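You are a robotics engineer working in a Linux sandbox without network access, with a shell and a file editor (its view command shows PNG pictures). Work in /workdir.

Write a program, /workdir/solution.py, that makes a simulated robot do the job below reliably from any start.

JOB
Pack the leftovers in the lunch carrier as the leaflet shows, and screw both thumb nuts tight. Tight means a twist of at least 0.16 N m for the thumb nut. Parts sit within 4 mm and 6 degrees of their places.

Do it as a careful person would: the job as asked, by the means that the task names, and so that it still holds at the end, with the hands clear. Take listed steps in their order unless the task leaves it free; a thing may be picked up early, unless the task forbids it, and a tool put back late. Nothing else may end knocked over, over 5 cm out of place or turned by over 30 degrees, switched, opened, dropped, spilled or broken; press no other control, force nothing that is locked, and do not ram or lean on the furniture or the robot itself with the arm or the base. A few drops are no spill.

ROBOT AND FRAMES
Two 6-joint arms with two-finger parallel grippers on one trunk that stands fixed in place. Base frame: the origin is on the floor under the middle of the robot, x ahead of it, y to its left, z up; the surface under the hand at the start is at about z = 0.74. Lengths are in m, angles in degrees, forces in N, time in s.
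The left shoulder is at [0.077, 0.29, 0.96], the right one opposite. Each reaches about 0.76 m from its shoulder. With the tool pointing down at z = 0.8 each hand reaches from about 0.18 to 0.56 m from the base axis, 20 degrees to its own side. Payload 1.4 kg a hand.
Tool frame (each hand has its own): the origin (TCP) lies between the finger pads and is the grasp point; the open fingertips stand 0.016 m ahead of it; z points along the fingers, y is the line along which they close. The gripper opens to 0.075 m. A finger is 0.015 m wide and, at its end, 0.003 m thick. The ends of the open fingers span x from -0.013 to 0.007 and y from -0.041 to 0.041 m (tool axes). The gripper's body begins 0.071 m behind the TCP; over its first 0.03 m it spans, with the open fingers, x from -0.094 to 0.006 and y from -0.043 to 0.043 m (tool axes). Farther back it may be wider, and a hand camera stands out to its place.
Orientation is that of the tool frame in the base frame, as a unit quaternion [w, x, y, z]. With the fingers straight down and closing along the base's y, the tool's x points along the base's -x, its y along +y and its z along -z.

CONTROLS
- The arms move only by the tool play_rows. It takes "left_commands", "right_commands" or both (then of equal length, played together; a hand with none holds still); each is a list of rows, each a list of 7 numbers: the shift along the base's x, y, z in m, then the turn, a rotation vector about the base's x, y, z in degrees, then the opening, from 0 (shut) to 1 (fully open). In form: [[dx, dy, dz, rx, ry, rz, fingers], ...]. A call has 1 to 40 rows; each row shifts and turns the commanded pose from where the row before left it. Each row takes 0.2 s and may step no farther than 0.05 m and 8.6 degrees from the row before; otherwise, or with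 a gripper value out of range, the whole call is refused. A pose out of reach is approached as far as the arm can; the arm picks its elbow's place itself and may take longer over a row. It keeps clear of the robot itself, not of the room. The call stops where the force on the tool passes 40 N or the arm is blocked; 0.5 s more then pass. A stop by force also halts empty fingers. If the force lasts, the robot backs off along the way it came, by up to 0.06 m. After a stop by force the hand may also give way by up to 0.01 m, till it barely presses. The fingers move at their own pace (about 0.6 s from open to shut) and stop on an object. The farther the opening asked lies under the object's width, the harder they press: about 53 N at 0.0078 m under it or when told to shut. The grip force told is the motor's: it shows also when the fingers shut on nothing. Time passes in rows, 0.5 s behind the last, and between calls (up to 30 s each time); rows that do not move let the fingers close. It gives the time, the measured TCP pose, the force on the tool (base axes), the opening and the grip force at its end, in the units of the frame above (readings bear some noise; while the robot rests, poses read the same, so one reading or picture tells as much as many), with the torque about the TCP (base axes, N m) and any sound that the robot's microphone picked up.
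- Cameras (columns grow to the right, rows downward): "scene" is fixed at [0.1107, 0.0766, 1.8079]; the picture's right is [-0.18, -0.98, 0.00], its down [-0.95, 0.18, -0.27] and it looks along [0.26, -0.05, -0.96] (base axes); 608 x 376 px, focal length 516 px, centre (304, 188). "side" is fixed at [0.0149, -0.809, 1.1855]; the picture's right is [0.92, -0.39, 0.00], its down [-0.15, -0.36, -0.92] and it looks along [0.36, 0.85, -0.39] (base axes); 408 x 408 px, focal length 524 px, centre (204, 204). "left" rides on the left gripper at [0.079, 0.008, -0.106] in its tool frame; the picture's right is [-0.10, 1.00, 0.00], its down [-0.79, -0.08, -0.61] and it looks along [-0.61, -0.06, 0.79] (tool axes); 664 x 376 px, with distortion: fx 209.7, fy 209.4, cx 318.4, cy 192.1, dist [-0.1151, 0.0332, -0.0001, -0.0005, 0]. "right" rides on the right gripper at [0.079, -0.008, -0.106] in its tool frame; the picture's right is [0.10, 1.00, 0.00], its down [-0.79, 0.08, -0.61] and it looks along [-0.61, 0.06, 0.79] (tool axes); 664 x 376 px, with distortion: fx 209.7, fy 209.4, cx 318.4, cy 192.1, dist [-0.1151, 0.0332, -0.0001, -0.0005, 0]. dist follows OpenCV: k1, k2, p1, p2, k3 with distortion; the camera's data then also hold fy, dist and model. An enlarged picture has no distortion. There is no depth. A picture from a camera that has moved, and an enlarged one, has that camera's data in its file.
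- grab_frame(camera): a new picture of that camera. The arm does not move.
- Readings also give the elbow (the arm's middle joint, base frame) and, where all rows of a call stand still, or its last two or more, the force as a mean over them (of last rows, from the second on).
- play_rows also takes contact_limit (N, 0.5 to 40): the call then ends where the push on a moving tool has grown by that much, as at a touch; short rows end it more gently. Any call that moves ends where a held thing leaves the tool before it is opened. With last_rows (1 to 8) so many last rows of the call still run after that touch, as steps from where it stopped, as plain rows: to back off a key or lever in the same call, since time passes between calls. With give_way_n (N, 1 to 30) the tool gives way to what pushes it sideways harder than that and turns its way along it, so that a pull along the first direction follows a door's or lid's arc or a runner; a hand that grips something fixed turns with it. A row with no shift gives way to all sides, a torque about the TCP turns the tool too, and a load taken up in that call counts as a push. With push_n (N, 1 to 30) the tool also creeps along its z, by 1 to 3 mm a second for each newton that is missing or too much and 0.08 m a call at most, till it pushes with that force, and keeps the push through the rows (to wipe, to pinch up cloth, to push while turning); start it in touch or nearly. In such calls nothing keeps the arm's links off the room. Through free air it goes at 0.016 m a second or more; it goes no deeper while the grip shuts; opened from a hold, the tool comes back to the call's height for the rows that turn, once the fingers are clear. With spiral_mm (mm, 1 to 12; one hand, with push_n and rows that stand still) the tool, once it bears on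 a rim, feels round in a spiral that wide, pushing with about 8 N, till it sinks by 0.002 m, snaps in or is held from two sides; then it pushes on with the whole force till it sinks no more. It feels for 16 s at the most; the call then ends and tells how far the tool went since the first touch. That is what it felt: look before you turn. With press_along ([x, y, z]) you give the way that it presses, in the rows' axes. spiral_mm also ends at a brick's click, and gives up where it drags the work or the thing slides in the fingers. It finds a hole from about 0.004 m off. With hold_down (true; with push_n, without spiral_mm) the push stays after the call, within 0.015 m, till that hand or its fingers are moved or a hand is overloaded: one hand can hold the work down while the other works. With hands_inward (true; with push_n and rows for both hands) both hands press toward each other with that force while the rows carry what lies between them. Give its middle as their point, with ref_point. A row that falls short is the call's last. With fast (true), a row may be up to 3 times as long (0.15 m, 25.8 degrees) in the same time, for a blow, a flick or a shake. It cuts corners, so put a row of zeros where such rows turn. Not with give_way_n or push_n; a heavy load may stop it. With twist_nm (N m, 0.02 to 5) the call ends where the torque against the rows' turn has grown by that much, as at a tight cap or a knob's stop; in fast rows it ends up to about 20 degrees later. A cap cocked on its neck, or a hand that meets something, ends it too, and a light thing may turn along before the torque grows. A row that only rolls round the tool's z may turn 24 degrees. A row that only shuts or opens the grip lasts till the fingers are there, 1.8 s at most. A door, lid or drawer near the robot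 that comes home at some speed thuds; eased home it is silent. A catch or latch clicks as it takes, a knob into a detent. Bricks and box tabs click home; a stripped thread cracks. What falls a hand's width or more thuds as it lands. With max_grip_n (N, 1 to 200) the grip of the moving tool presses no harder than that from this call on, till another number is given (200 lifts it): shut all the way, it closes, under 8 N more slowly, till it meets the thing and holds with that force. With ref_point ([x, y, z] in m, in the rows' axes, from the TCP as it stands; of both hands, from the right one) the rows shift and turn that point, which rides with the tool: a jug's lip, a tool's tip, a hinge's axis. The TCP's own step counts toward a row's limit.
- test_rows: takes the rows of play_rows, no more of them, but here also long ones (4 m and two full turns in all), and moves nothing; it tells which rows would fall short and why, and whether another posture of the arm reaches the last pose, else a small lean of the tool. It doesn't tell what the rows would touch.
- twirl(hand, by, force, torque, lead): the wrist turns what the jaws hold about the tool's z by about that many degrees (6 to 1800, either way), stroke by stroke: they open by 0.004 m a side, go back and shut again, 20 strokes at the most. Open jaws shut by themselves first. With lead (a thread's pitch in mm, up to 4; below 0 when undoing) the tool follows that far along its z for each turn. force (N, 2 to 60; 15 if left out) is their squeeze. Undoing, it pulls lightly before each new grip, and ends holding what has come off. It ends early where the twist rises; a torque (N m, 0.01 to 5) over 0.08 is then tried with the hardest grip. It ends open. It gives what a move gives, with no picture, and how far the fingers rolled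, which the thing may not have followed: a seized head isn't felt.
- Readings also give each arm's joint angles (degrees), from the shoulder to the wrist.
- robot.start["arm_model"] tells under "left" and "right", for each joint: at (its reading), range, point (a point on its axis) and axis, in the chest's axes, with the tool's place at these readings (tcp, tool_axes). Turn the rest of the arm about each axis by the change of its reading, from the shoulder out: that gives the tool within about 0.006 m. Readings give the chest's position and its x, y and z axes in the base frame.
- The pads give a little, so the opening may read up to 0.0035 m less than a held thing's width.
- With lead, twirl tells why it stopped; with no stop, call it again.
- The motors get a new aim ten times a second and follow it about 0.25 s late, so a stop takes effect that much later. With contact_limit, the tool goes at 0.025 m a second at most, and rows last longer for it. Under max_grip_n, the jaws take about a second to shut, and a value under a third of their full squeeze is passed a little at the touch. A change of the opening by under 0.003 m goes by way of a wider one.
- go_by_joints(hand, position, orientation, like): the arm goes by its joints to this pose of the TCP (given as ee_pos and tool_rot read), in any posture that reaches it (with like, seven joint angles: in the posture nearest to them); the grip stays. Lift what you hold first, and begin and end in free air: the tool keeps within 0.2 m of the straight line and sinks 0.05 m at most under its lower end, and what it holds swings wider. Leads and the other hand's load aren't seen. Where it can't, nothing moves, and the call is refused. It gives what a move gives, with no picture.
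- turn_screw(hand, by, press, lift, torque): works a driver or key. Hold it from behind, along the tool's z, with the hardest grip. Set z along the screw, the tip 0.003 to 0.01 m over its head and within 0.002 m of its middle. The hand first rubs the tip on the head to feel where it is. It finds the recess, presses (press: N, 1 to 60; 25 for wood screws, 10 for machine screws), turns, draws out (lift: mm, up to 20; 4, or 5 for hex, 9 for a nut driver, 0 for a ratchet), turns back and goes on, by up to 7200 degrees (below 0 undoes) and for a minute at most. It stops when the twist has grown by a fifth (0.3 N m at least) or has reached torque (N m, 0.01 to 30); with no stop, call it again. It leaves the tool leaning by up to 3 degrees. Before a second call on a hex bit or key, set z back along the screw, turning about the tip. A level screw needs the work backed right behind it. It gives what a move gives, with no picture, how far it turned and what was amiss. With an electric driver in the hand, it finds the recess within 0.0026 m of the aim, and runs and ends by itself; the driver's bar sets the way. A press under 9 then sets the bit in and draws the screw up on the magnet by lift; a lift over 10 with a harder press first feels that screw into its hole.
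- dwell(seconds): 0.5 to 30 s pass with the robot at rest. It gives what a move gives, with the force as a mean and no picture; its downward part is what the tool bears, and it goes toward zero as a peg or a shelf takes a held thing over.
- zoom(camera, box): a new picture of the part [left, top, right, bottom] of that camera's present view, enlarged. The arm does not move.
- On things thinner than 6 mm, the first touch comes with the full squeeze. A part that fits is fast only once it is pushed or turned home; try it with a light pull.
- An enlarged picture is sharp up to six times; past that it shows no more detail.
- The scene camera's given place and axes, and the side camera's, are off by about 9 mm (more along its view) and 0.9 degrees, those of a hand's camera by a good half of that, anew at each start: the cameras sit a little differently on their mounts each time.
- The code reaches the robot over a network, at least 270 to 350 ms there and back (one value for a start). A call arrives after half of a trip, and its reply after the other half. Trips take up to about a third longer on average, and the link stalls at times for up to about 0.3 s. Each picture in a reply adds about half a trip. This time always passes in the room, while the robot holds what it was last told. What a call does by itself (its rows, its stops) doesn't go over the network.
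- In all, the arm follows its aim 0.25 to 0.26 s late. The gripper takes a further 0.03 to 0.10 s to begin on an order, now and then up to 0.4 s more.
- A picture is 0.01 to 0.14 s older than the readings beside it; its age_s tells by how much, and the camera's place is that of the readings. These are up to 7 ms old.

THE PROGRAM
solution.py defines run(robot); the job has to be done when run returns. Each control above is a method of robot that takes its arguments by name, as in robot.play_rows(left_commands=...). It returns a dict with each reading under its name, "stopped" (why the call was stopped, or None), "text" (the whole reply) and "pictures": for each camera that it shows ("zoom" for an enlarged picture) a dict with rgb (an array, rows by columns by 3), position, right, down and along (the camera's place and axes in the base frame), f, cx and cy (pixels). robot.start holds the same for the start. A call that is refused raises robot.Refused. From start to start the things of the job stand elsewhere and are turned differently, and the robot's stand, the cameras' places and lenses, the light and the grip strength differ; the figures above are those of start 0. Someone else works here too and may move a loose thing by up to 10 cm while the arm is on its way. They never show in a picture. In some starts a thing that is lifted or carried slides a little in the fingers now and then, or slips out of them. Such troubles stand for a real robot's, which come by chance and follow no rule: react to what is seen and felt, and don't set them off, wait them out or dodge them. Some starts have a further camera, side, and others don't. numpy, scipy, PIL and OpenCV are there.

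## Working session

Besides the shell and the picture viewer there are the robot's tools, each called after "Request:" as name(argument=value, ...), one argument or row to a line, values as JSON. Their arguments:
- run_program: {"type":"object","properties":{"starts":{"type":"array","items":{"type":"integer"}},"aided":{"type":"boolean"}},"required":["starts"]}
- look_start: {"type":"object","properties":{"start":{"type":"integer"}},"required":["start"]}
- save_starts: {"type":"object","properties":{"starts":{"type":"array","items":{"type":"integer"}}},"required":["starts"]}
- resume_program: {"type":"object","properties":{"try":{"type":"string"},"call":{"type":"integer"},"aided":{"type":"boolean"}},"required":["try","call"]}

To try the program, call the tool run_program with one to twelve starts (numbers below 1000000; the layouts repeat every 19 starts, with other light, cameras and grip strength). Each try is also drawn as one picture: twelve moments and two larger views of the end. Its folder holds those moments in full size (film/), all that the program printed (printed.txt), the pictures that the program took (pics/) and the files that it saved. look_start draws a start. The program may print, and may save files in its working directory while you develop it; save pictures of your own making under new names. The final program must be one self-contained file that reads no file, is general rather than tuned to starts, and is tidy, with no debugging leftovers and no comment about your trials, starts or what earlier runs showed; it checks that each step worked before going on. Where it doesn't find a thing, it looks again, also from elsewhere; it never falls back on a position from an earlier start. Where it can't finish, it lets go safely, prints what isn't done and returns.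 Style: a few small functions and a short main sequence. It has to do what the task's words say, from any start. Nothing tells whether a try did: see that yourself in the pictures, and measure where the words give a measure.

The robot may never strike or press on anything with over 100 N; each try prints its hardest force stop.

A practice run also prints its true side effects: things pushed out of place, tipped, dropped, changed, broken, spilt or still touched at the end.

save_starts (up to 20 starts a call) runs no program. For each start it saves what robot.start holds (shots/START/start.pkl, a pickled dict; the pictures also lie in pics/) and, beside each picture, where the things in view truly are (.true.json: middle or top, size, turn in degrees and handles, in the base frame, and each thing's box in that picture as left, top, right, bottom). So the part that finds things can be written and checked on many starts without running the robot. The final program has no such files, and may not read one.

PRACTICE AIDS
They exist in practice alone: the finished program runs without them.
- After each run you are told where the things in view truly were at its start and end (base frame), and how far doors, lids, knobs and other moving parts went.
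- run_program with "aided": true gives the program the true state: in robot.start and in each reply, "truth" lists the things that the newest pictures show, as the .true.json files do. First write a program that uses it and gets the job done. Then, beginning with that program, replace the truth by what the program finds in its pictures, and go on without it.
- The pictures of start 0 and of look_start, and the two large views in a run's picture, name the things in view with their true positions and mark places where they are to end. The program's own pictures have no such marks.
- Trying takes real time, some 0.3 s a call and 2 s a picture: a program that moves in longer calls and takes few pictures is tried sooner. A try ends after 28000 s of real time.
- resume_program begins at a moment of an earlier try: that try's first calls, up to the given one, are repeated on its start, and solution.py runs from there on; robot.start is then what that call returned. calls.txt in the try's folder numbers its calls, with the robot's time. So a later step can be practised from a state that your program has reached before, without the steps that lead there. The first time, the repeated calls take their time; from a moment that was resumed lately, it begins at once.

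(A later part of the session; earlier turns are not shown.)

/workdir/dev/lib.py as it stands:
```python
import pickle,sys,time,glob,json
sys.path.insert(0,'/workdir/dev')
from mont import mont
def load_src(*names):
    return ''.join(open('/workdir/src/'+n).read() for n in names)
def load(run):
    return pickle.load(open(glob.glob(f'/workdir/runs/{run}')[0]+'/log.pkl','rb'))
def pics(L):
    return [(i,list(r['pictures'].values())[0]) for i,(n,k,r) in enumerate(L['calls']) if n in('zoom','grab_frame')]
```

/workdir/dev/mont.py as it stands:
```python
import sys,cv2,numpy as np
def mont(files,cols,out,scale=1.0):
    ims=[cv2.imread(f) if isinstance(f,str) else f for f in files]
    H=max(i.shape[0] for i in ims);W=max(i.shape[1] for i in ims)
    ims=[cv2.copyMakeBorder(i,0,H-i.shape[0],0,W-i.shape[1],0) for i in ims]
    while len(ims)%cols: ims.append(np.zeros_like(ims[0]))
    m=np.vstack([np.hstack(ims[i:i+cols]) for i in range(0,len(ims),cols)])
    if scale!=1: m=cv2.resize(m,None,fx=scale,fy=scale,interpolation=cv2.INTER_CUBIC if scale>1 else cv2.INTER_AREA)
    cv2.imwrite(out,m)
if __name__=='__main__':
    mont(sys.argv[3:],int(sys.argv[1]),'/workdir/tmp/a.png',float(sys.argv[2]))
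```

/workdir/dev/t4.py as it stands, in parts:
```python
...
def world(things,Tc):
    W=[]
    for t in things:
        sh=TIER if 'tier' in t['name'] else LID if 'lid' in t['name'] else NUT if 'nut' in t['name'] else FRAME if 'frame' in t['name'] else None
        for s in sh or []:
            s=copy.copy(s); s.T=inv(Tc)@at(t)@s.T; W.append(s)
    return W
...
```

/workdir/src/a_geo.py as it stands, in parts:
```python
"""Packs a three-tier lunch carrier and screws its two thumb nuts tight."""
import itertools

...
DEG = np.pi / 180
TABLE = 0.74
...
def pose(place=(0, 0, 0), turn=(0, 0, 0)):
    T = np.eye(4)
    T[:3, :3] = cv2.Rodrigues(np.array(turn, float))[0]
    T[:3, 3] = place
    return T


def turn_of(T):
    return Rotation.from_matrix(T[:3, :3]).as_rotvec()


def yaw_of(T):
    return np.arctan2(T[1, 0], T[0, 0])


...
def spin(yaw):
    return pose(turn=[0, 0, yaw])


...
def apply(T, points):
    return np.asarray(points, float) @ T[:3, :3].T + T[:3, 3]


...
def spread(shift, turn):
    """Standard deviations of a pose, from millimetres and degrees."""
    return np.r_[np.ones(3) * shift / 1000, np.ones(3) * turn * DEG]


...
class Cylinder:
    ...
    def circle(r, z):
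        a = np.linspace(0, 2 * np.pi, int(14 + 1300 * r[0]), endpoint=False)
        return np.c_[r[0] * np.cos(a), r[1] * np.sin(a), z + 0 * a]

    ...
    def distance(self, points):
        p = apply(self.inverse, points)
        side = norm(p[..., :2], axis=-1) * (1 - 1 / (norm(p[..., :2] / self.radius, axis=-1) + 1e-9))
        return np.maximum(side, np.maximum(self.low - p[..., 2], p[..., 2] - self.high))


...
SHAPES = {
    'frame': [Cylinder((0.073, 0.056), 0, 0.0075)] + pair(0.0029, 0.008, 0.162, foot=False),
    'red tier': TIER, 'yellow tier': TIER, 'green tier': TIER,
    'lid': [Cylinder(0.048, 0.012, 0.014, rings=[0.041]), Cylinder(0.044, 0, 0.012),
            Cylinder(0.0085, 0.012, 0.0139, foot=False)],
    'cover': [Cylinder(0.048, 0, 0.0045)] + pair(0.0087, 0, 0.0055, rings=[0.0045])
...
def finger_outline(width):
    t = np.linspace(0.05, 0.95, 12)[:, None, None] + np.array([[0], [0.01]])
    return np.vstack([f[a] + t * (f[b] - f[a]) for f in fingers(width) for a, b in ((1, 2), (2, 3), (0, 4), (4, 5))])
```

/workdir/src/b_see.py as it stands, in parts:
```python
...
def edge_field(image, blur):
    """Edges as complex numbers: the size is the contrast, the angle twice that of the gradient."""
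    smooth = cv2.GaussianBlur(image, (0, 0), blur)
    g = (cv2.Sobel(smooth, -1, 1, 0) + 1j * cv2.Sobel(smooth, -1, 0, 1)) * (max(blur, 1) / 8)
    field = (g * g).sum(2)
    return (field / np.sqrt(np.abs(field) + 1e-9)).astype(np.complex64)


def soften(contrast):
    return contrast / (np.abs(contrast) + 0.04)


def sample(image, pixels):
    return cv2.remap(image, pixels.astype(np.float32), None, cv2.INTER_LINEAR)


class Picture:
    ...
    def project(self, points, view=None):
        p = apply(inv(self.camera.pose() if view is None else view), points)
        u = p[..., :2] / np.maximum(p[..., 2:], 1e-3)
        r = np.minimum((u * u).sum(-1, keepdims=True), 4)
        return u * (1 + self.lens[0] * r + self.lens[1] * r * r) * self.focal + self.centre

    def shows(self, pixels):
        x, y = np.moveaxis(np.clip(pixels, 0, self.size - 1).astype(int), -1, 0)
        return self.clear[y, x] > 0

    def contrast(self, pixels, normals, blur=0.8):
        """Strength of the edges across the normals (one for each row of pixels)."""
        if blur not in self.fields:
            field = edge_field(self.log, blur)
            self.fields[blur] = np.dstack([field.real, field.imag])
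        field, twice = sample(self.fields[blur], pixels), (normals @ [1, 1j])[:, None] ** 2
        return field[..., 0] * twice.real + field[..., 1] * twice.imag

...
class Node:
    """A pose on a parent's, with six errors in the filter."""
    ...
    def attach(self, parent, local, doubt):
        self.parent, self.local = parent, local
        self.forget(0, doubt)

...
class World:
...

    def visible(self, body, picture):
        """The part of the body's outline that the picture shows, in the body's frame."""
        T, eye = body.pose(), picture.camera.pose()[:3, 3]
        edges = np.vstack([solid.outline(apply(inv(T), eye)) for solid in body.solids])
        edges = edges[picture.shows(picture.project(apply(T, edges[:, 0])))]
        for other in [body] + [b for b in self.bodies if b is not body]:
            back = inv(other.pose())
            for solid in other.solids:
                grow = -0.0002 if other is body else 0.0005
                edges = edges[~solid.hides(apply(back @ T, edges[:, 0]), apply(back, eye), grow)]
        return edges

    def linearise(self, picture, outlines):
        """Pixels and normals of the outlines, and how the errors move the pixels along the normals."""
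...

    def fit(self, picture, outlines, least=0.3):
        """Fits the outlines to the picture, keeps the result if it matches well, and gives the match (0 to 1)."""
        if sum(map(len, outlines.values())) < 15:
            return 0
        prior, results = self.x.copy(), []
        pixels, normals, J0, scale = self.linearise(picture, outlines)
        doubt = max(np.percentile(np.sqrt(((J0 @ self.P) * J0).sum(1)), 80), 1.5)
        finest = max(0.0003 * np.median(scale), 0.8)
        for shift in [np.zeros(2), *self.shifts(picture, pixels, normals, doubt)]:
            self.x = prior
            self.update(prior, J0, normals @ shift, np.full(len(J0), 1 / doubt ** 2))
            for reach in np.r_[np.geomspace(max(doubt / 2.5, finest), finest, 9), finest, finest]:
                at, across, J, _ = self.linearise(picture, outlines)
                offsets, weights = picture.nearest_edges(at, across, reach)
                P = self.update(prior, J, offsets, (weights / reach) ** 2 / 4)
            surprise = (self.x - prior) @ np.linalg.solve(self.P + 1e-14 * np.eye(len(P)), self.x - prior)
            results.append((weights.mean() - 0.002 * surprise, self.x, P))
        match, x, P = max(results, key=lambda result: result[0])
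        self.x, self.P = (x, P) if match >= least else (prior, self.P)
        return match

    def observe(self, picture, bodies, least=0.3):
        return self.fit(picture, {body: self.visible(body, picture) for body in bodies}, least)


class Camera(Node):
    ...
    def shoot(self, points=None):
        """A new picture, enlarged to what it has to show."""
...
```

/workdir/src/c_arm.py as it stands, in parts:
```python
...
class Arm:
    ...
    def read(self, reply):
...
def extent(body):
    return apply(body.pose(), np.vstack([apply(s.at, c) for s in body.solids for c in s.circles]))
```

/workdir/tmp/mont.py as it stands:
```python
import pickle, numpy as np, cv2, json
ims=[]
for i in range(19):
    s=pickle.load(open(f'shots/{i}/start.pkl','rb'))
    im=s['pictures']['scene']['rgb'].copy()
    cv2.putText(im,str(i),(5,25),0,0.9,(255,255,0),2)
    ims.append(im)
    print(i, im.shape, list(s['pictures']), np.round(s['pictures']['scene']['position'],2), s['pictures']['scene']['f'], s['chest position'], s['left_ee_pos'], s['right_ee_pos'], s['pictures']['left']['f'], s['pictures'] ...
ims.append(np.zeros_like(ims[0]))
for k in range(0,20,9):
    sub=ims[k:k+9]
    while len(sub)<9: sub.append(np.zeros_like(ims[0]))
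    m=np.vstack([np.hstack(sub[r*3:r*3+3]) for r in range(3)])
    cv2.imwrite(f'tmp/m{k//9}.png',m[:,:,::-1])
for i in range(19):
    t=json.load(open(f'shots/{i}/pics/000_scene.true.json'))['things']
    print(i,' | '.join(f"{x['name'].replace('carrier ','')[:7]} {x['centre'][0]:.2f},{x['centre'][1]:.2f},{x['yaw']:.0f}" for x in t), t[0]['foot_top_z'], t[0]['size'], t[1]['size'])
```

View /workdir/tmp/a.png

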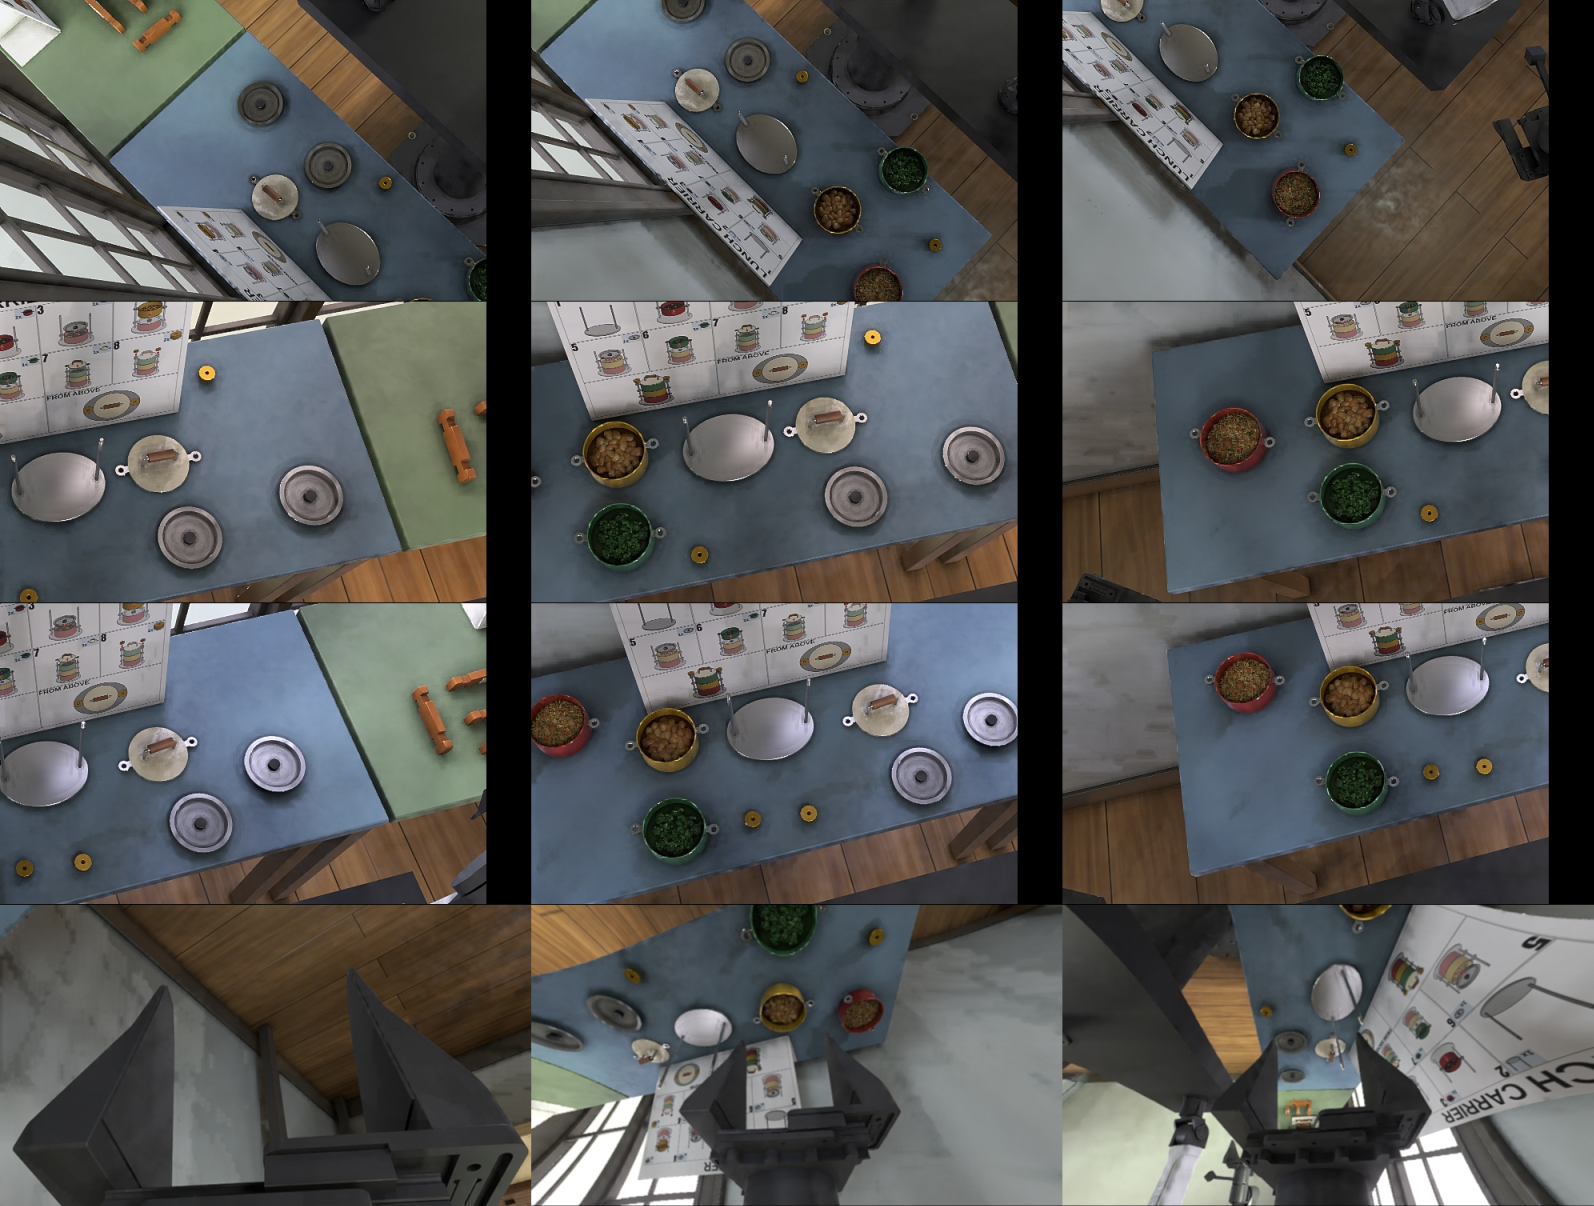

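```bash
cd /workdir/src; python3 - <<'E'
s=open('b_see.py').read()
s=s.replace('''def fit(self, picture, outlines, least=0.3):''','''def fit(self, picture, outlines, least=0.3, within=0.02):''')
s=s.replace('''doubt = max(np.percentile(np.sqrt(((J0 @ self.P) * J0).sum(1)), 80), 1.5)''','''doubt = max(min(np.percentile(np.sqrt(((J0 @ self.P) * J0).sum(1)), 80), within * np.median(scale)), 1.5)''')
s=s.replace('''    def observe(self, picture, bodies, least=0.3):
        return self.fit(picture, {body: self.visible(body, picture) for body in bodies}, least)''','''    def observe(self, picture, bodies, **options):
        return self.fit(picture, {body: self.visible(body, picture) for body in bodies}, **options)''')
open('b_see.py','w').write(s)
E
cat > d_find.py <<'E'


# Finding: rims are sought in the picture as it would look from straight above.

GRID = np.stack(np.meshgrid(np.arange(0.18, 0.72, 0.001), np.arange(-0.53, 0.6, 0.001), indexing='ij'), -1)
HUES = {'red tier': (-35, 22), 'yellow tier': (26, 75), 'green tier': (85, 175), 'nut': (20, 65)}
ON_TABLE = spread([30, 30, 0.2], [0.1, 0.1, 5])


def rim_places(picture, solid):
    """The likeliest poses on the table for a body with this top rim."""
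    pixels = picture.project(np.dstack([GRID, np.full(GRID.shape[:2], TABLE + solid.high)]))
    field = soften(edge_field(sample(picture.log, pixels), 1.2)) * picture.shows(pixels)
    yaws = np.arange(0, np.pi, 10 * DEG if np.ptp(solid.radius) else np.pi)
    scores, half = [], int(solid.radius[0] * 1000) + 5
    for yaw in yaws:
        z = (np.arange(-half, half + 1)[:, None] + 1j * np.arange(-half, half + 1)) / 1000 / np.exp(1j * yaw) + 1e-9
        u, v = z.real / solid.radius[0], z.imag / solid.radius[1]
        ring = np.exp(-0.5 * ((np.hypot(u, v) - 1) * solid.radius[1] / 0.0008) ** 2)
        normal = np.angle(u / solid.radius[0] + 1j * v / solid.radius[1]) + yaw
        scores.append(-fftconvolve(field, ring * np.exp(2j * normal) / ring.sum(), 'same').real)
    best = np.max(scores, axis=0)
    peaks = np.argwhere((best == maximum_filter(best, 25)) & (best > 0.12))
    peaks = sorted(map(tuple, peaks), key=lambda peak: -best[peak])[:8]
    return [pose([*GRID[peak], TABLE], [0, 0, yaws[np.argmax([s[peak] for s in scores])]]) for peak in peaks]


def colour_fits(picture, kind, T):
    if kind not in HUES:
        return True
    solid = SHAPES[kind][0]
    ring = Cylinder.circle(solid.radius - (0.004 if kind == 'nut' else 0.0011), solid.high)
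    colour = np.median(sample(picture.rgb, picture.project(apply(T, ring))[None]), axis=1, keepdims=True)
    hue, saturation, _ = cv2.cvtColor(np.float32(colour / 255), cv2.COLOR_RGB2HSV)[0, 0]
    low, high = HUES[kind]
    return (hue - low) % 360 < high - low and saturation > 0.25


def sightings(picture, kind):
    """Each place where the picture may show a body of this kind: match, kind, pose and the picture."""
    for T in rim_places(picture, SHAPES[kind][0]):
        if not colour_fits(picture, kind, T):
            continue
        trial, view = World(), copy.copy(picture)
        view.camera = Node(trial, None, picture.camera.pose(), spread(0, 0))
        body = Node(trial, None, T, spread([2, 2, 0.2], [0.1, 0.1, 3]), kind)
        if kind == 'cover' or 'tier' in kind:
            def ears_match(yaw):
                body.local = T @ spin(yaw)
                edges = trial.visible(body, view)
                edges = edges[norm(edges[:, 0, :2], axis=1) > 0.05]
                if len(edges) == 0:
                    return 0
                pixels, normals, _, _ = trial.linearise(view, {body: edges})
                return soften(view.contrast(pixels[:, None], normals, 1.2)).sum()
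            body.local = T @ spin(max(np.arange(0, np.pi, 2 * DEG), key=ears_match))
        if picture.shows(picture.project(extent(body))).mean() > 0.85:
            yield trial.observe(view, [body], least=0), kind, body.pose(), picture
E
sed -i 's/^import itertools/import copy\nimport itertools/' a_geo.py
cat > ../dev/t14.py <<'E'
from lib import *
exec(load_src('a_geo.py','b_see.py','c_arm.py','d_find.py'))
np.set_printoptions(precision=3,suppress=True,linewidth=170)
NAME={'frame':'carrier frame','red tier':'fried rice tier','yellow tier':'chicken tier','green tier':'broccoli tier','lid':'inner lid','cover':'carrier cover','nut':'thumb nut'}
for run in sys.argv[1:]:
    L=load(run)
    class R: start=L['calls'][0][2]
    w=World(); sc=Camera(w,R,'scene'); P=pics(L)[:3]; t=time.time()
    truth=[x for i,_ in P for x in L['calls'][i][2]['truth']]
    out={}
    for i,p in P:
        pic=Picture(p,sc)
        for kind in SHAPES:
            for m,k,T,_ in sightings(pic,kind):
                tr=min(truth,key=lambda x:np.hypot(*(np.array(x['centre'][:2])-T[:2,3]))); d=(T[:2,3]-tr['centre'][:2])*1000
                ok=tr['name']==NAME[k] and norm(d)<35
                out.setdefault(k,[[],[]])[ok].append('%.2f%s'%(m,'/%d'%((yaw_of(T)/DEG-tr['yaw']+90)%180-90) if ok and k not in('lid','nut') else '' if ok else tr['name'].split()[-1][:2] if norm(d)<35 else '?'))
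    print(run,'%.1fs'%(time.time()-t),' | '.join(k[:3]+' '+' '.join(v[1])+' x '+' '.join(sorted(v[0])[::-1][:2]) for k,v in out.items()))
E
cd ../dev; python3 t14.py 008_start1 008_start2 008_start3 008_start10 008_start11 008_start12 008_start13 008_start15
```

```text
Traceback (most recent call last):
  File "/workdir/dev/t14.py", line 17, in <module>
    out.setdefault(k,[[],[]])[ok].append('%.2f%s'%(m,'/%d'%((yaw_of(T)/DEG-tr['yaw']+90)%180-90) if ok and k not in('lid','nut') else '' if ok else tr['name'].split()[-1][:2] if norm(d)<35 else '?'))
    ~~~~~~~~~~~~~~~~~~~~~~~~~^^^^
TypeError: list indices must be integers or slices, not numpy.bool
```

```bash
cd /workdir/dev; sed -i "s/ok=tr\['name'\]==NAME\[k\] and norm(d)<35/ok=bool(tr['name']==NAME[k] and norm(d)<35)/" t14.py; python3 t14.py 008_start1 008_start2 008_start3 008_start10 008_start11 008_start12 008_start13 008_start15
```

```text
008_start1 11.1s fra 0.46/1 0.39/-5 x 0.27ti 0.27co | lid 0.61 0.44 0.68 x 0.52ti 0.51ti | cov 0.57/0 0.57/0 x 0.48ti 0.45ti | nut 0.69 0.61 0.65 0.67 0.57 x 0.48ti 0.48? | yel 0.54/0 0.49/0 x  | gre 0.44/0 0.30/-88 x  | red 0.44/0 x 
008_start2 11.5s fra 0.47/0 0.48/0 0.32/-8 x 0.27co 0.26co | lid 0.75 0.67 0.76 0.66 x 0.57ti 0.56ti | cov 0.62/0 0.63/0 x 0.49ti 0.48ti | nut 0.68 0.61 0.66 0.67 x 0.49? 0.47ti | yel 0.55/0 0.51/0 x 0.19? | gre 0.46/0 x  | red 0.53/0 0.30/27 x 
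008_start3 11.3s fra 0.55/0 0.63/0 x 0.31? 0.27ti | lid 0.75 0.55 0.75 0.41 x 0.56co 0.56co | cov 0.61/0 0.60/0 x 0.49ti 0.48ti | nut 0.62 0.54 0.67 0.61 x 0.47ti 0.45? | yel 0.49/0 0.50/2 x  | gre 0.49/-2 0.45/-2 x  | red 0.52/0 x 
008_start10 11.4s fra 0.65/0 0.67/0 0.68/0 x 0.34? 0.32? | lid 0.55 0.71 0.69 x 0.56ti 0.55ti | cov 0.61/0 0.59/0 0.24/-71 x 0.51ti 0.51ti | nut 0.73 0.70 0.64 0.65 x 0.53? 0.45ti | yel 0.57/0 0.49/-2 x  | gre 0.47/-3 0.44/-2 x  | red 0.49/0 x 
008_start11 11.6s fra 0.45/0 x 0.27li 0.23ti | lid 0.62 0.66 0.66 x 0.59? 0.58? | cov 0.61/0 0.60/0 x 0.47? 0.44? | gre 0.29/84 0.51/0 0.29/-31 x  | nut 0.64 0.60 0.69 x 0.46? 0.45ti | red 0.52/0 x  | yel 0.55/0 x 0.18?
008_start12 11.4s fra 0.59/-1 0.57/-1 0.59/-2 x 0.28ti 0.27ti | lid 0.75 0.73 0.75 0.74 x 0.59ti 0.57ti | cov 0.68/0 0.68/0 x 0.54ti 0.53ti | nut 0.74 0.75 0.76 0.74 x 0.52? 0.46ti | yel 0.60/0 0.61/0 x  | gre 0.54/0 0.55/0 x  | red 0.59/0 x 
008_start13 11.7s fra 0.46/4 0.49/5 x 0.25ti 0.25ti | yel 0.35/14 0.52/0 0.37/14 0.53/0 x 0.18? | lid 0.73 0.77 0.78 0.74 x 0.52ti 0.52ti | cov 0.58/1 0.59/1 x 0.47ti 0.46ti | nut 0.75 0.67 0.74 0.69 0.75 0.68 x 0.42ti 0.40ti | gre 0.32/10 0.34/11 x  | red 0.52/0 x 
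008_start15 11.7s fra 0.60/0 0.59/0 0.59/0 x 0.31ti 0.27ti | lid 0.80 0.65 0.82 0.66 0.80 x 0.53ti 0.53ti | cov 0.63/0 0.67/0 x 0.47ti 0.46ti | nut 0.74 0.76 0.71 0.69 x 0.46ti 0.44? | yel 0.59/0 0.35/-13 0.58/0 0.31/-13 x  | red 0.46/-1 x 
```

```bash
cd /workdir/src; python3 - <<'E'
s=open('b_see.py').read()
s=s.replace('''            results.append((weights.mean() - 0.002 * surprise, self.x, P))''','''            match = soften(picture.contrast(at[:, None], across, round(finest, 1))).mean()
            results.append((match - 0.002 * surprise, self.x, P))''')
open('b_see.py','w').write(s)
s=open('d_find.py').read()
s=s.replace('def rim_places','@functools.lru_cache(1)\ndef rim_places')
s=s.replace('''        body = Node(trial, None, T, spread([2, 2, 0.2], [0.1, 0.1, 3]), kind)
        if kind == 'cover' or 'tier' in kind:
''','''        body = Node(trial, None, T, spread([3, 3, 0.2], [0.1, 0.1, 4]), kind)
        if kind == 'cover' or 'tier' in kind:
            body.solids = SHAPES[kind][:1]
            trial.observe(view, [body], least=0)
            T, body.solids = body.pose(), SHAPES[kind]
            body.attach(None, T, spread([1, 1, 0.2], [0.1, 0.1, 2]))

''')
s=s.replace("(best > 0.12)","(best > 0.2)").replace("10 * DEG if","12 * DEG if")
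open('d_find.py','w').write(s)
E
sed -i 's/^import itertools/import functools\nimport itertools/' a_geo.py; cd ../dev;  python3 t14.py 008_start1 008_start2 008_start3 008_start10 008_start11 008_start12 008_start13 008_start15
```

```text
008_start1 11.1s fra 0.49/-2 0.47/-2 x 0.38li 0.33? | lid 0.82 0.66 0.84 x 0.72ti 0.72ti | cov 0.70/0 0.68/0 x 0.55ti 0.47ti | nut 0.87 0.85 0.85 0.87 0.80 x 0.45? 0.37ti | yel 0.75/0 0.75/0 x  | gre 0.61/-2 0.57/-3 x  | red 0.68/0 x 
008_start2 11.2s fra 0.48/5 0.42/3 0.48/-2 x 0.34ti 0.34li | lid 0.83 0.75 0.82 0.75 x 0.69ti 0.69ti | cov 0.70/0 0.69/0 x 0.50ti 0.48ti | nut 0.85 0.84 0.87 0.85 x 0.54? 0.42ti | yel 0.75/0 0.74/0 x 0.20? | gre 0.68/0 x  | red 0.77/0 0.37/27 x 
008_start3 11.1s fra 0.48/5 0.56/5 x 0.39ti 0.38ti | lid 0.84 0.66 0.81 0.62 x 0.73ti 0.69ti | cov 0.70/0 0.64/0 x 0.52ti 0.48ti | nut 0.82 0.85 0.82 0.86 x 0.48ti 0.38? | yel 0.69/0 0.69/-1 x  | gre 0.61/-1 0.57/-1 x  | red 0.70/1 x 
008_start10 11.0s fra 0.65/2 0.64/1 0.69/2 x 0.41ti 0.39li | lid 0.73 0.81 0.81 x 0.71ti 0.69ti | cov 0.72/0 0.70/0 0.30/-70 x 0.54ti 0.53ti | nut 0.88 0.86 0.86 0.86 x 0.45ti 0.45? | yel 0.71/-1 0.79/0 x  | gre 0.69/0 0.73/0 x  | red 0.74/0 x 
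008_start11 11.2s fra 0.45/3 x 0.31? 0.28? | lid 0.76 0.75 0.77 x 0.70? 0.65? | cov 0.69/0 0.66/0 x 0.46? 0.44? | gre 0.26/-48 0.70/0 0.33/-31 x  | nut 0.84 0.79 0.84 x 0.52? 0.41? | red 0.70/0 x  | yel 0.73/0 x 0.15?
008_start12 11.4s fra 0.73/-1 0.71/0 0.71/-2 x 0.30ti 0.29li | lid 0.88 0.88 0.88 0.88 x 0.68ti 0.67ti | cov 0.74/0 0.73/0 x 0.52ti 0.52ti | nut 0.84 0.86 0.88 0.88 x 0.55? 0.47? | yel 0.80/0 0.80/0 x  | gre 0.71/0 0.75/0 x  | red 0.78/0 x 
008_start13 11.8s fra 0.59/1 0.62/1 x 0.33ti 0.32li | yel 0.57/15 0.77/0 0.58/15 0.72/0 x 0.21? | lid 0.89 0.89 0.90 0.89 x 0.73ti 0.71ti | cov 0.73/1 0.72/1 x 0.55ti 0.55ti | nut 0.90 0.85 0.89 0.81 0.90 0.82 x 0.36ti 0.32ti | gre 0.68/1 0.69/0 x  | red 0.74/0 x 
008_start15 11.5s fra 0.55/-5 0.55/4 0.59/-5 x 0.41ti 0.32li | lid 0.87 0.75 0.87 0.76 0.86 x 0.73ti 0.69ti | cov 0.76/0 0.74/0 x 0.51ti 0.50ti | nut 0.87 0.86 0.84 0.84 x 0.47ti 0.43ti | yel 0.75/0 0.74/0 0.72/0 0.71/0 x  | red 0.65/-1 x 
```

```bash
cd /workdir/src; python3 - <<'E'
s=open('d_find.py').read()
i=s.index('def sightings')
s=s[:i]+'''def best_yaw(trial, body, picture):
    def match(yaw):
        body.local = start @ spin(yaw)
        pixels, normals, _, _ = trial.linearise(picture, {body: trial.visible(body, picture)})
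        return soften(picture.contrast(pixels[:, None], normals, 1.2)).mean()

    start = body.local
    coarse = max(np.arange(0, 180, 4) * DEG, key=match)
    return start @ spin(max(coarse + np.arange(-2, 3) * DEG, key=match))


def sightings(picture, kind, taken):
    """Match, pose and picture for each place where the picture may show a body of this kind."""
    for T in rim_places(picture, SHAPES[kind][0]):
        rim = picture.project(apply(T, SHAPES[kind][0].circles[0]))
        if picture.shows(rim).mean() < 0.9 or gap(kind, T, taken) < -0.008 or not colour_fits(picture, kind, T):
            continue
        trial, view = World(), copy.copy(picture)
        view.camera = Node(trial, None, picture.camera.pose(), spread(0, 0))
        body = Node(trial, None, T, spread([3, 3, 0.2], [0.1, 0.1, 4]), kind)
        if kind not in ROUND:
            body.solids = SHAPES[kind][:1]
            trial.observe(view, [body], least=0)
            body.attach(None, body.pose(), spread([1, 1, 0.2], [0.1, 0.1, 2]))
            body.solids = SHAPES[kind]
            body.local = best_yaw(trial, body, view)
        yield trial.observe(view, [body], least=0), body.pose(), picture


def clearance(points, bodies):
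    """The least distance from the points to the bodies."""
    return min([solid.distance(apply(inv(body.pose()), points)).min() for body in bodies for solid in body.solids] + [1])


def gap(kind, T, bodies):
    """The room between the bodies and the footprint of a body of this kind at T."""
    points = np.vstack([apply(T @ s.at, s.circles[0][::2] * share) for s in SHAPES[kind] for share in ([1, 1, 1], [0.5, 0.5, 1])])
    return min([clearance(np.c_[points[:, :2], np.full(len(points), TABLE + z)], bodies) for z in (0.004, 0.013, 0.032)])


def locate(world, pictures, bodies):
    """Seeks the bodies on the table and gives those that were not found."""
    missing, seen = [], {}
    for body in bodies:
        taken = [b for b in world.bodies if b is not body and b not in bodies[bodies.index(body):] + missing]
        if body.kind not in seen:
            seen[body.kind] = [s for picture in pictures for s in sightings(picture, body.kind, taken)]
        free = [s for s in seen[body.kind] if s[0] > LEAST_MATCH.get(body.kind, 0.45) and gap(body.kind, s[1], taken) > -0.005]
        if not free:
            missing.append(body)
            continue
        _, T, picture = max(free, key=lambda s: s[0])
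        body.attach(None, T, ON_TABLE)
        world.observe(picture, [body], among=taken, least=0, within=0.001)
    return missing
'''
s=s.replace("ON_TABLE =","LEAST_MATCH = {'frame': 0.35, 'nut': 0.6}\nROUND = ('lid', 'nut')\nON_TABLE =").replace("lru_cache(1)","lru_cache(4)")
open('d_find.py','w').write(s)
s=open('b_see.py').read()
s=s.replace("def visible(self, body, picture):","def visible(self, body, picture, among=None):")
s=s.replace("[b for b in self.bodies if b is not body]","[b for b in (self.bodies if among is None else among) if b is not body]")
s=s.replace("""def observe(self, picture, bodies, **options):
        return self.fit(picture, {body: self.visible(body, picture) for""","""def observe(self, picture, bodies, among=None, **options):
        return self.fit(picture, {body: self.visible(body, picture, among) for""")
open('b_see.py','w').write(s)
s=open('a_geo.py').read()
s=s.replace("""        side = norm(p[..., :2], axis=-1) * (1 - 1 / (norm(p[..., :2] / self.radius, axis=-1) + 1e-9))
        return np.maximum(side, np.maximum(self.low - p[..., 2], p[..., 2] - self.high))""","""        side = (norm(p[:, :2] / self.radius, axis=1) - 1) * self.radius.min()
        return np.where(p[:, 2] > self.high, np.hypot(side.clip(0), p[:, 2] - self.high), side)""")
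open('a_geo.py','w').write(s)
s=open('d_find.py').read()
s=s.replace("""    return min([clearance(np.c_[points[:, :2], np.full(len(points), TABLE + z)], bodies) for z in (0.004, 0.013, 0.032)])""","""    return clearance(points * [1, 1, 0] + [0, 0, TABLE], bodies)""")
open('d_find.py','w').write(s)
E
cat > ../dev/t14.py <<'E'
from lib import *
exec(load_src('a_geo.py','b_see.py','c_arm.py','d_find.py'))
np.set_printoptions(precision=1,suppress=True,linewidth=170)
NAME={'frame':'carrier frame','red tier':'fried rice tier','yellow tier':'chicken tier','green tier':'broccoli tier','lid':'inner lid','cover':'carrier cover','nut':'thumb nut'}
def errs(w,truth):
    o=[]
    for b in w.bodies:
        T=b.pose(); tr=min([x for x in truth if x['name']==NAME[b.kind]],key=lambda x:np.hypot(*(np.array(x['centre'][:2])-T[:2,3]))); d=(T[:2,3]-tr['centre'][:2])*1000
        o.append('%s %d,%d'%(b.kind[:3],*np.round(d))+('/%d'%round((yaw_of(T)/DEG-tr['yaw']+90)%180-90) if b.kind not in ROUND else ''))
    return ' '.join(o)
for run in sys.argv[1:]:
    L=load(run)
    class R: start=L['calls'][0][2]
    w=World(); arms=[Arm(w,R,h) for h in ('left','right')]; sc=Camera(w,R,'scene'); P=pics(L); t=time.time()
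    w.bodies=[Node(w,None,pose(),ON_TABLE,k) for k in ['red tier','yellow tier','green tier','cover','lid','lid','frame','nut','nut']]
    truth=[x for i,_ in P[:3] for x in L['calls'][i][2]['truth']]
    miss=locate(w,[Picture(p,sc) for i,p in P[:3]],list(w.bodies))
    print(run,'%.1fs'%(time.time()-t),[b.kind for b in miss],errs(w,truth))
    ims=[]
    for j,(i,p) in enumerate(P[5:]):
        a=arms[j//2]; a.read([r for n,k,r in L['calls'][:i] if n=='play_rows'][-1])
        a.camera.shoot=lambda *x:Picture(p,a.camera)
        m0=w.fit(Picture(p,a.camera),{a.tool:finger_outline(a.width)})
        pic=a.shoot(); t0=a.tool.pose(); m=w.observe(pic,w.bodies); d=a.tool.pose()@inv(t0)
        print('  %s %.2f %.2f'%(a.hand,m0,m),(a.tool.pose()-t0)[:3,3]*1000,turn_of(d)/DEG,end='')
        im=cv2.resize(pic.rgb[:,:,::-1]//(2-pic.clear[...,None]),None,fx=1.2,fy=1.2)
        for u in w.linearise(pic,{b:w.visible(b,pic) for b in w.bodies})[0]: cv2.circle(im,tuple(np.round(((u+.5)*1.2-.5)*16).astype(int)),8,(255,0,255),-1,cv2.LINE_AA,4)
        ims.append(im)
    print('\n    ',errs(w,truth)); mont(ims,2,'/workdir/tmp/a.png')
E
cd ../dev; python3 t14.py 008_start1 008_start2 008_start3 008_start10 008_start11 008_start12 008_start13 008_start15
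```

```text
008_start1 7.6s [] red 0,9/-1 yel -1,9/0 gre 2,10/-2 cov -3,9/0 lid -2,10 lid -3,10 fra -2,9/0 nut -2,9 nut -1,9
  left 0.70 0.54 [-1.6  9.5 -2.5] [0.  2.4 1.1]  left 0.85 0.62 [-9.1 -1.8 -0.5] [0.5 0.7 0.7]  right 0.79 0.67 [-5.7  0.2 -0.6] [-1.5 -0.2  1.3]  right 0.67 0.58 [ 0.8 -0.5 -1.4] [-0.4 -0.5 -0.2]
     red -10,3/0 yel -8,3/1 gre -6,3/-1 cov -5,3/1 lid -5,2 lid -4,3 fra -7,3/1 nut -7,2 nut -7,2
008_start2 7.4s [] red 7,6/0 yel 6,5/-1 gre 6,6/-1 cov 5,5/-1 lid 5,5 lid 4,4 fra 6,5/0 nut 7,6 nut 7,5
  left 0.83 0.55 [6.6 9.8 7.1] [-0.  -0.8  2.7]  left 0.91 0.46 [-1.4 -2.2 -1. ] [0.7 0.6 0.3]  right 0.88 0.57 [-1.   2.2  3.6] [-1.5 -1.8  1.2]  right 0.79 0.54 [ 2.8 -3.7  2.4] [-0.3 -0.4 -0.3]
     red 3,5/0 yel 4,3/0 gre 3,3/0 cov 4,2/0 lid 4,2 lid 5,1 fra 4,3/0 nut 2,4 nut 3,5
008_start3 8.5s ['yellow tier', 'green tier'] red -3,-9/2 yel -527,-288/89 gre -395,-252/-84 cov -3,-9/0 lid -3,-9 lid 139,312 fra -3,-9/0 nut -5,-8 nut -3,-9
  left 0.73 0.56 [-5.1 -1.4  1.4] [1.  1.1 0.6]  left 0.85 0.64 [ 0.6  2.4 -0.5] [ 0.4 -0.4  0.2]  right 0.78 0.56 [-2.8 -1.8  2.5] [-1.7 -1.   1.6]  right 0.66 0.54 [ 1.4 -0.3 -0.2] [-0.1 -0.5  0.1]
     red -2,-2/2 yel -527,-288/89 gre -395,-252/-84 cov -4,-2/0 lid -4,-1 lid 139,319 fra -3,-2/0 nut -5,-1 nut -4,-2
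008_start10 7.1s [] red 0,3/-1 yel 0,2/0 gre -1,4/0 cov -3,2/-1 lid -3,4 lid -4,3 fra -2,3/0 nut -2,3 nut 0,4
  left 0.55 0.57 [-1.   8.8  9.9] [ 2.5 -0.9  0.7]  left 0.69 0.64 [-1.3 -1.4 -0.2] [ 0.5 -0.5  0.5]  right 0.81 0.66 [-2.5 -3.6 -0.4] [-1.5  1.3 -1.3]  right 0.59 0.66 [-0.5 -1.5  0.1] [-0.8  0.1 -0.4]
     red -1,0/-1 yel -2,0/0 gre -3,2/0 cov -5,-1/0 lid -5,0 lid -6,0 fra -4,0/0 nut -4,0 nut -2,1
008_start11 6.5s ['yellow tier', 'green tier'] red 5,18/0 yel -532,-215/88 gre -409,-225/-87 cov 5,13/0 lid 4,13 lid 5,13 fra 5,14/1 nut 5,14 nut 5,13
  left 0.60 0.62 [ 1.1 13.6 -0.3] [1.5 1.1 1.2]  left 0.76 0.63 [-1.3 -3.7 -0.6] [-0.2  0.5 -0. ]  right 0.86 0.68 [0.9 3.9 0.4] [0.4 1.2 1.5]  right 0.83 0.64 [ 1.6 -2.1 -0.4] [-0.4 -0.2 -0.3]
     red -2,11/0 yel -532,-215/88 gre -409,-225/-87 cov -1,6/0 lid -2,7 lid -1,6 fra -1,7/0 nut -2,7 nut -1,7
008_start12 7.0s ['green tier'] red -9,9/-1 yel -10,9/0 gre -351,-277/-82 cov -11,8/0 lid -11,8 lid -11,7 fra -10,8/0 nut -10,9 nut -12,8
  left 0.73 0.55 [-11.9   9.8  -4.1] [ 1.7  3.6 -0.5]  left 0.90 0.45 [-2.6  1.7 -0.1] [ 0.1  0.3 -0.1]  right 0.85 0.57 [0.1 7.7 9.3] [ 1.2 -3.2 -0.8]  right 0.74 0.59 [ 1.4  5.3 -3. ] [ 0.5 -0.5 -0.3]
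     red -8,8/0 yel -6,7/1 gre -354,-279/-83 cov -3,6/1 lid -3,5 lid -1,5 fra -4,7/0 nut -5,5 nut -2,8
008_start13 6.3s [] red -6,14/0 yel -4,13/1 gre -4,11/1 cov 1,12/1 lid 1,11 lid 2,12 fra -1,13/1 nut -2,10 nut -3,11
  left 0.66 0.39 [-0.3  9.2 11. ] [0.5 0.9 1.6]  left 0.87 0.39 [-4.3 -2.5 -2.2] [0.8 0.7 0.1]  right 0.86 0.57 [-6.2 -0.9 -9.8] [0.3 4.5 0.9]  right 0.69 0.61 [-5.  -4.6  2.3] [-0.7  0.5 -0.6]
     red -15,8/0 yel -14,8/0 gre -14,7/1 cov -12,7/1 lid -13,6 lid -12,6 fra -13,7/1 nut -14,6 nut -14,7
008_start15 6.9s ['green tier'] red -9,2/-1 yel -11,0/-1 gre -330,-162/-47 cov -17,0/0 lid -14,3 lid -19,1 fra -14,1/-1 nut -17,2 nut -11,0
  left 0.81 0.69 [-5.7  1.9  0.7] [ 0.8 -0.2 -0.5]  left 0.92 0.65 [-1.  -1.6 -1. ] [ 0.1 -0.3 -0. ]  right 0.87 0.31 [-0.5  5.9 -0.7] [ 0.5  0.5 -0.8]  right 0.74 0.45 [-2.8  1.1  1.7] [ 0.5  0.3 -0.3]
     red -3,-1/-1 yel -6,-3/-1 gre -330,-161/-47 cov -12,-3/-1 lid -10,-1 lid -14,-2 fra -8,-3/-1 nut -12,-1 nut -5,-3
```

View /workdir/tmp/a.png

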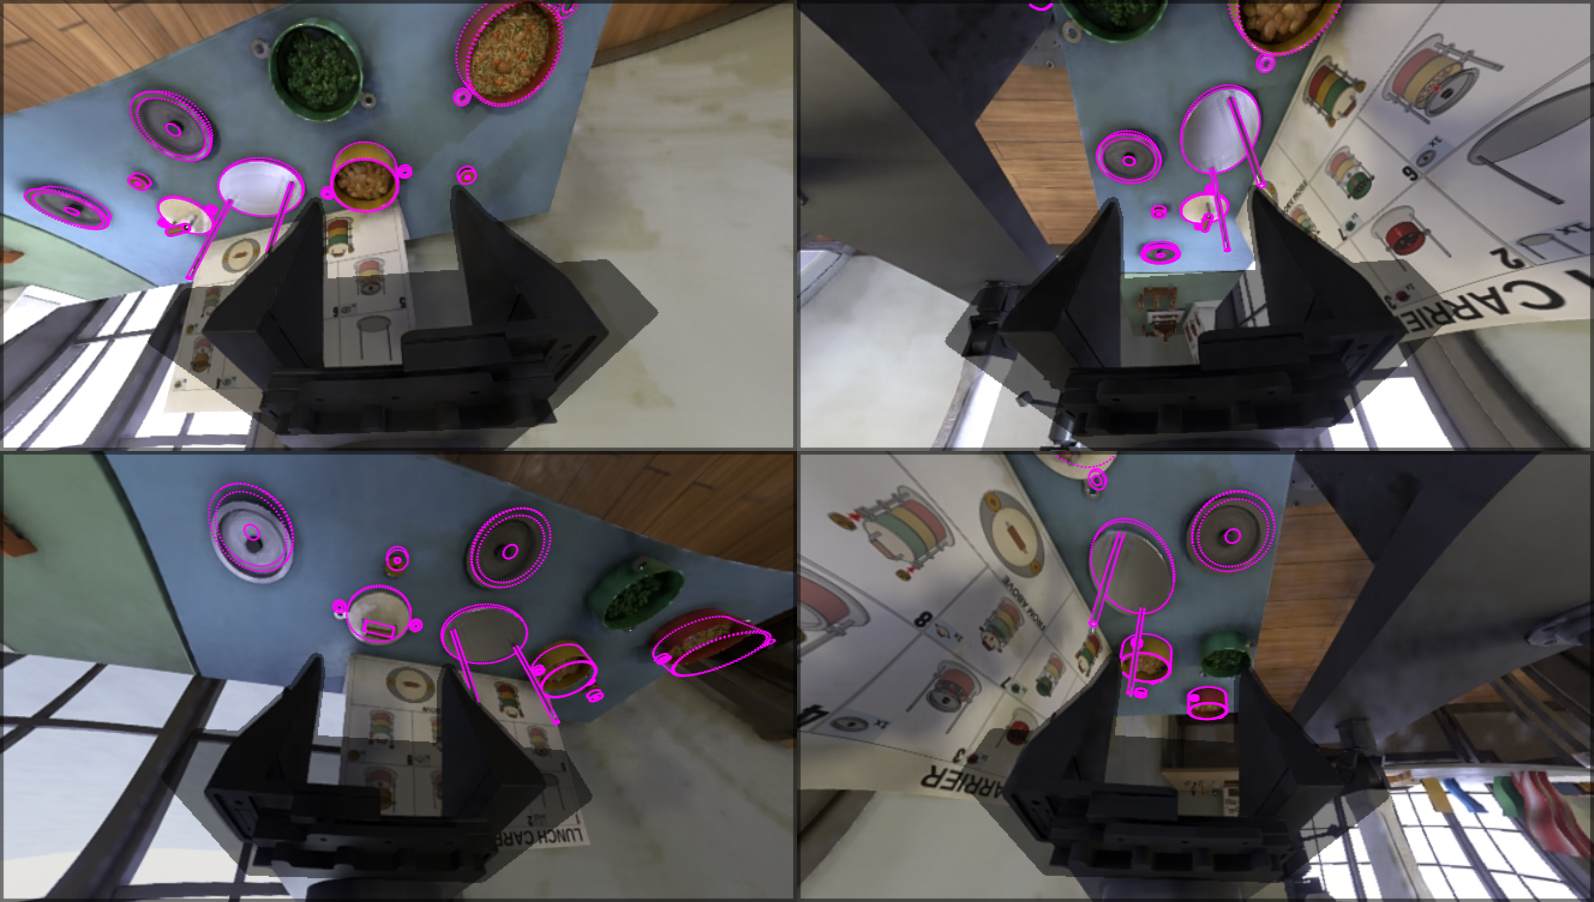

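```bash
cd /workdir/src; python3 - <<'E'
s=open('d_find.py').read()
s=s.replace("or gap(kind, T, taken) < -0.008 or","or overlaps(kind, T, taken) or").replace("and gap(body.kind, s[1], taken) > -0.005]","and not overlaps(body.kind, s[1], taken)]")
s=s.replace('''def locate(''','''def overlaps(kind, T, bodies):
    return clearance([T[:3, 3]], bodies) < SHAPES[kind][0].radius.min() - 0.01


def locate(''')
open('d_find.py','w').write(s)
s=open('../dev/t14.py').read()
s=s.replace("m=w.observe(pic,w.bodies);","ms=[w.observe(pic,[b],least=.45) for b in sorted(w.bodies,key=lambda b:-len(w.visible(b,pic))/norm(b.pose()[:3,3]-a.camera.pose()[:3,3]))];")
s=s.replace("print('  %s %.2f %.2f'%(a.hand,m0,m),(a.tool.pose()-t0)[:3,3]*1000,turn_of(d)/DEG,end='')","print(' |',' '.join('%d'%(m*100) for m in ms),end='')")
open('../dev/t14.py','w').write(s)
E
cd ../dev; python3 t14.py 008_start1 008_start2 008_start3 008_start10 008_start11 008_start12 008_start15 008_start13
```

```text
008_start1 6.3s [] red 0,9/-1 yel -1,9/0 gre 2,10/-2 cov -3,9/0 lid -2,10 lid -3,10 fra -2,9/0 nut -2,9 nut -1,9
 | 62 60 58 66 53 71 62 84 79 | 64 53 81 70 44 82 75 0 0 | 64 67 78 87 66 55 52 80 78 | 58 64 37 49 67 74 82 80 0
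     red -7,5/0 yel -6,4/0 gre -4,5/-1 cov -5,4/0 lid -5,3 lid -4,4 fra -6,4/1 nut -6,3 nut -6,4
008_start2 6.3s [] red 7,6/0 yel 6,5/-1 gre 6,6/-1 cov 5,5/-1 lid 5,5 lid 4,4 fra 6,5/0 nut 7,6 nut 7,5
 | 71 67 70 67 55 72 69 84 80 | 64 48 68 63 80 71 0 0 0 | 52 58 68 81 63 69 66 60 52 | 55 67 66 68 67 62 48 9 0
     red 6,4/0 yel 6,2/0 gre 6,3/0 cov 5,1/0 lid 5,1 lid 5,0 fra 6,2/0 nut 5,3 nut 6,3
008_start3 6.6s ['yellow tier', 'green tier'] red -3,-9/2 yel -527,-288/89 gre -395,-252/-84 cov -3,-9/0 lid -3,-9 lid 139,312 fra -3,-9/0 nut -5,-8 nut -3,-9
 | 63 63 32 75 45 82 60 0 0 | 66 68 58 61 0 0 0 0 0 | 59 56 73 53 29 83 54 0 0 | 62 61 65 42 36 50 0 0 0
     red -2,-3/1 yel -527,-288/89 gre -395,-252/-84 cov -4,-3/0 lid -4,-2 lid 139,318 fra -4,-2/0 nut -5,-2 nut -4,-2
008_start10 5.9s [] red 0,3/-1 yel 0,2/0 gre -1,4/0 cov -3,2/-1 lid -3,4 lid -4,3 fra -2,3/0 nut -2,3 nut 0,4
 | 70 67 68 53 57 66 67 81 76 | 65 63 55 63 70 76 0 0 0 | 65 67 77 62 83 58 62 79 51 | 68 68 70 65 68 80 43 88 0
     red -2,2/-1 yel -2,1/0 gre -4,4/0 cov -6,1/0 lid -6,2 lid -7,2 fra -4,2/0 nut -5,2 nut -2,4
008_start11 6.7s ['yellow tier', 'green tier'] red 5,18/0 yel -532,-215/88 gre -409,-225/-87 cov 5,13/0 lid 4,13 lid 5,13 fra 5,14/1 nut 5,14 nut 5,13
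 | 60 76 69 53 59 84 78 0 0 | 70 69 44 52 82 83 0 0 0 | 60 86 73 69 56 80 76 0 0 | 66 69 49 67 76 79 0 0 0
     red -2,12/0 yel -532,-215/88 gre -409,-225/-87 cov -1,7/0 lid -2,7 lid -1,7 fra -1,8/0 nut -2,8 nut -1,8
008_start12 7.1s ['green tier'] red -9,9/-1 yel -10,9/0 gre -351,-277/-82 cov -11,8/0 lid -11,8 lid -11,7 fra -10,8/0 nut -10,9 nut -12,8
 | 52 65 38 46 65 63 84 36 0 | 70 56 67 54 16 0 0 0 0 | 49 50 86 76 60 65 63 47 0 | 53 68 70 62 63 46 0 0 0
     red -12,7/1 yel -9,6/1 gre -351,-277/-82 cov -3,5/1 lid -3,3 lid 0,3 fra -6,6/0 nut -7,3 nut -2,8
008_start15 7.2s ['green tier'] red -9,2/-1 yel -11,0/-1 gre -330,-162/-47 cov -17,0/0 lid -14,3 lid -19,1 fra -14,1/-1 nut -17,2 nut -11,0
 | 73 75 70 72 55 66 84 65 0 | 70 72 52 76 63 65 34 0 0 | 61 68 85 71 64 56 82 54 0 | 56 74 71 59 52 52 0 0 0
     red -2,1/-1 yel -3,1/0 gre -330,-162/-47 cov -6,0/0 lid -5,1 lid -7,0 fra -4,0/0 nut -6,1 nut -3,0
008_start13 6.6s [] red -6,14/0 yel -4,13/1 gre -4,11/1 cov 1,12/1 lid 1,11 lid 2,12 fra -1,13/1 nut -2,10 nut -3,11
 | 66 69 69 72 54 66 66 85 81 | 68 62 79 60 64 71 84 79 0 | 61 67 73 84 55 60 68 78 77 | 59 68 59 71 35 81 83 0 0
     red -9,7/0 yel -8,6/0 gre -9,6/1 cov -8,5/0 lid -8,5 lid -8,6 fra -8,6/0 nut -9,5 nut -9,6
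```

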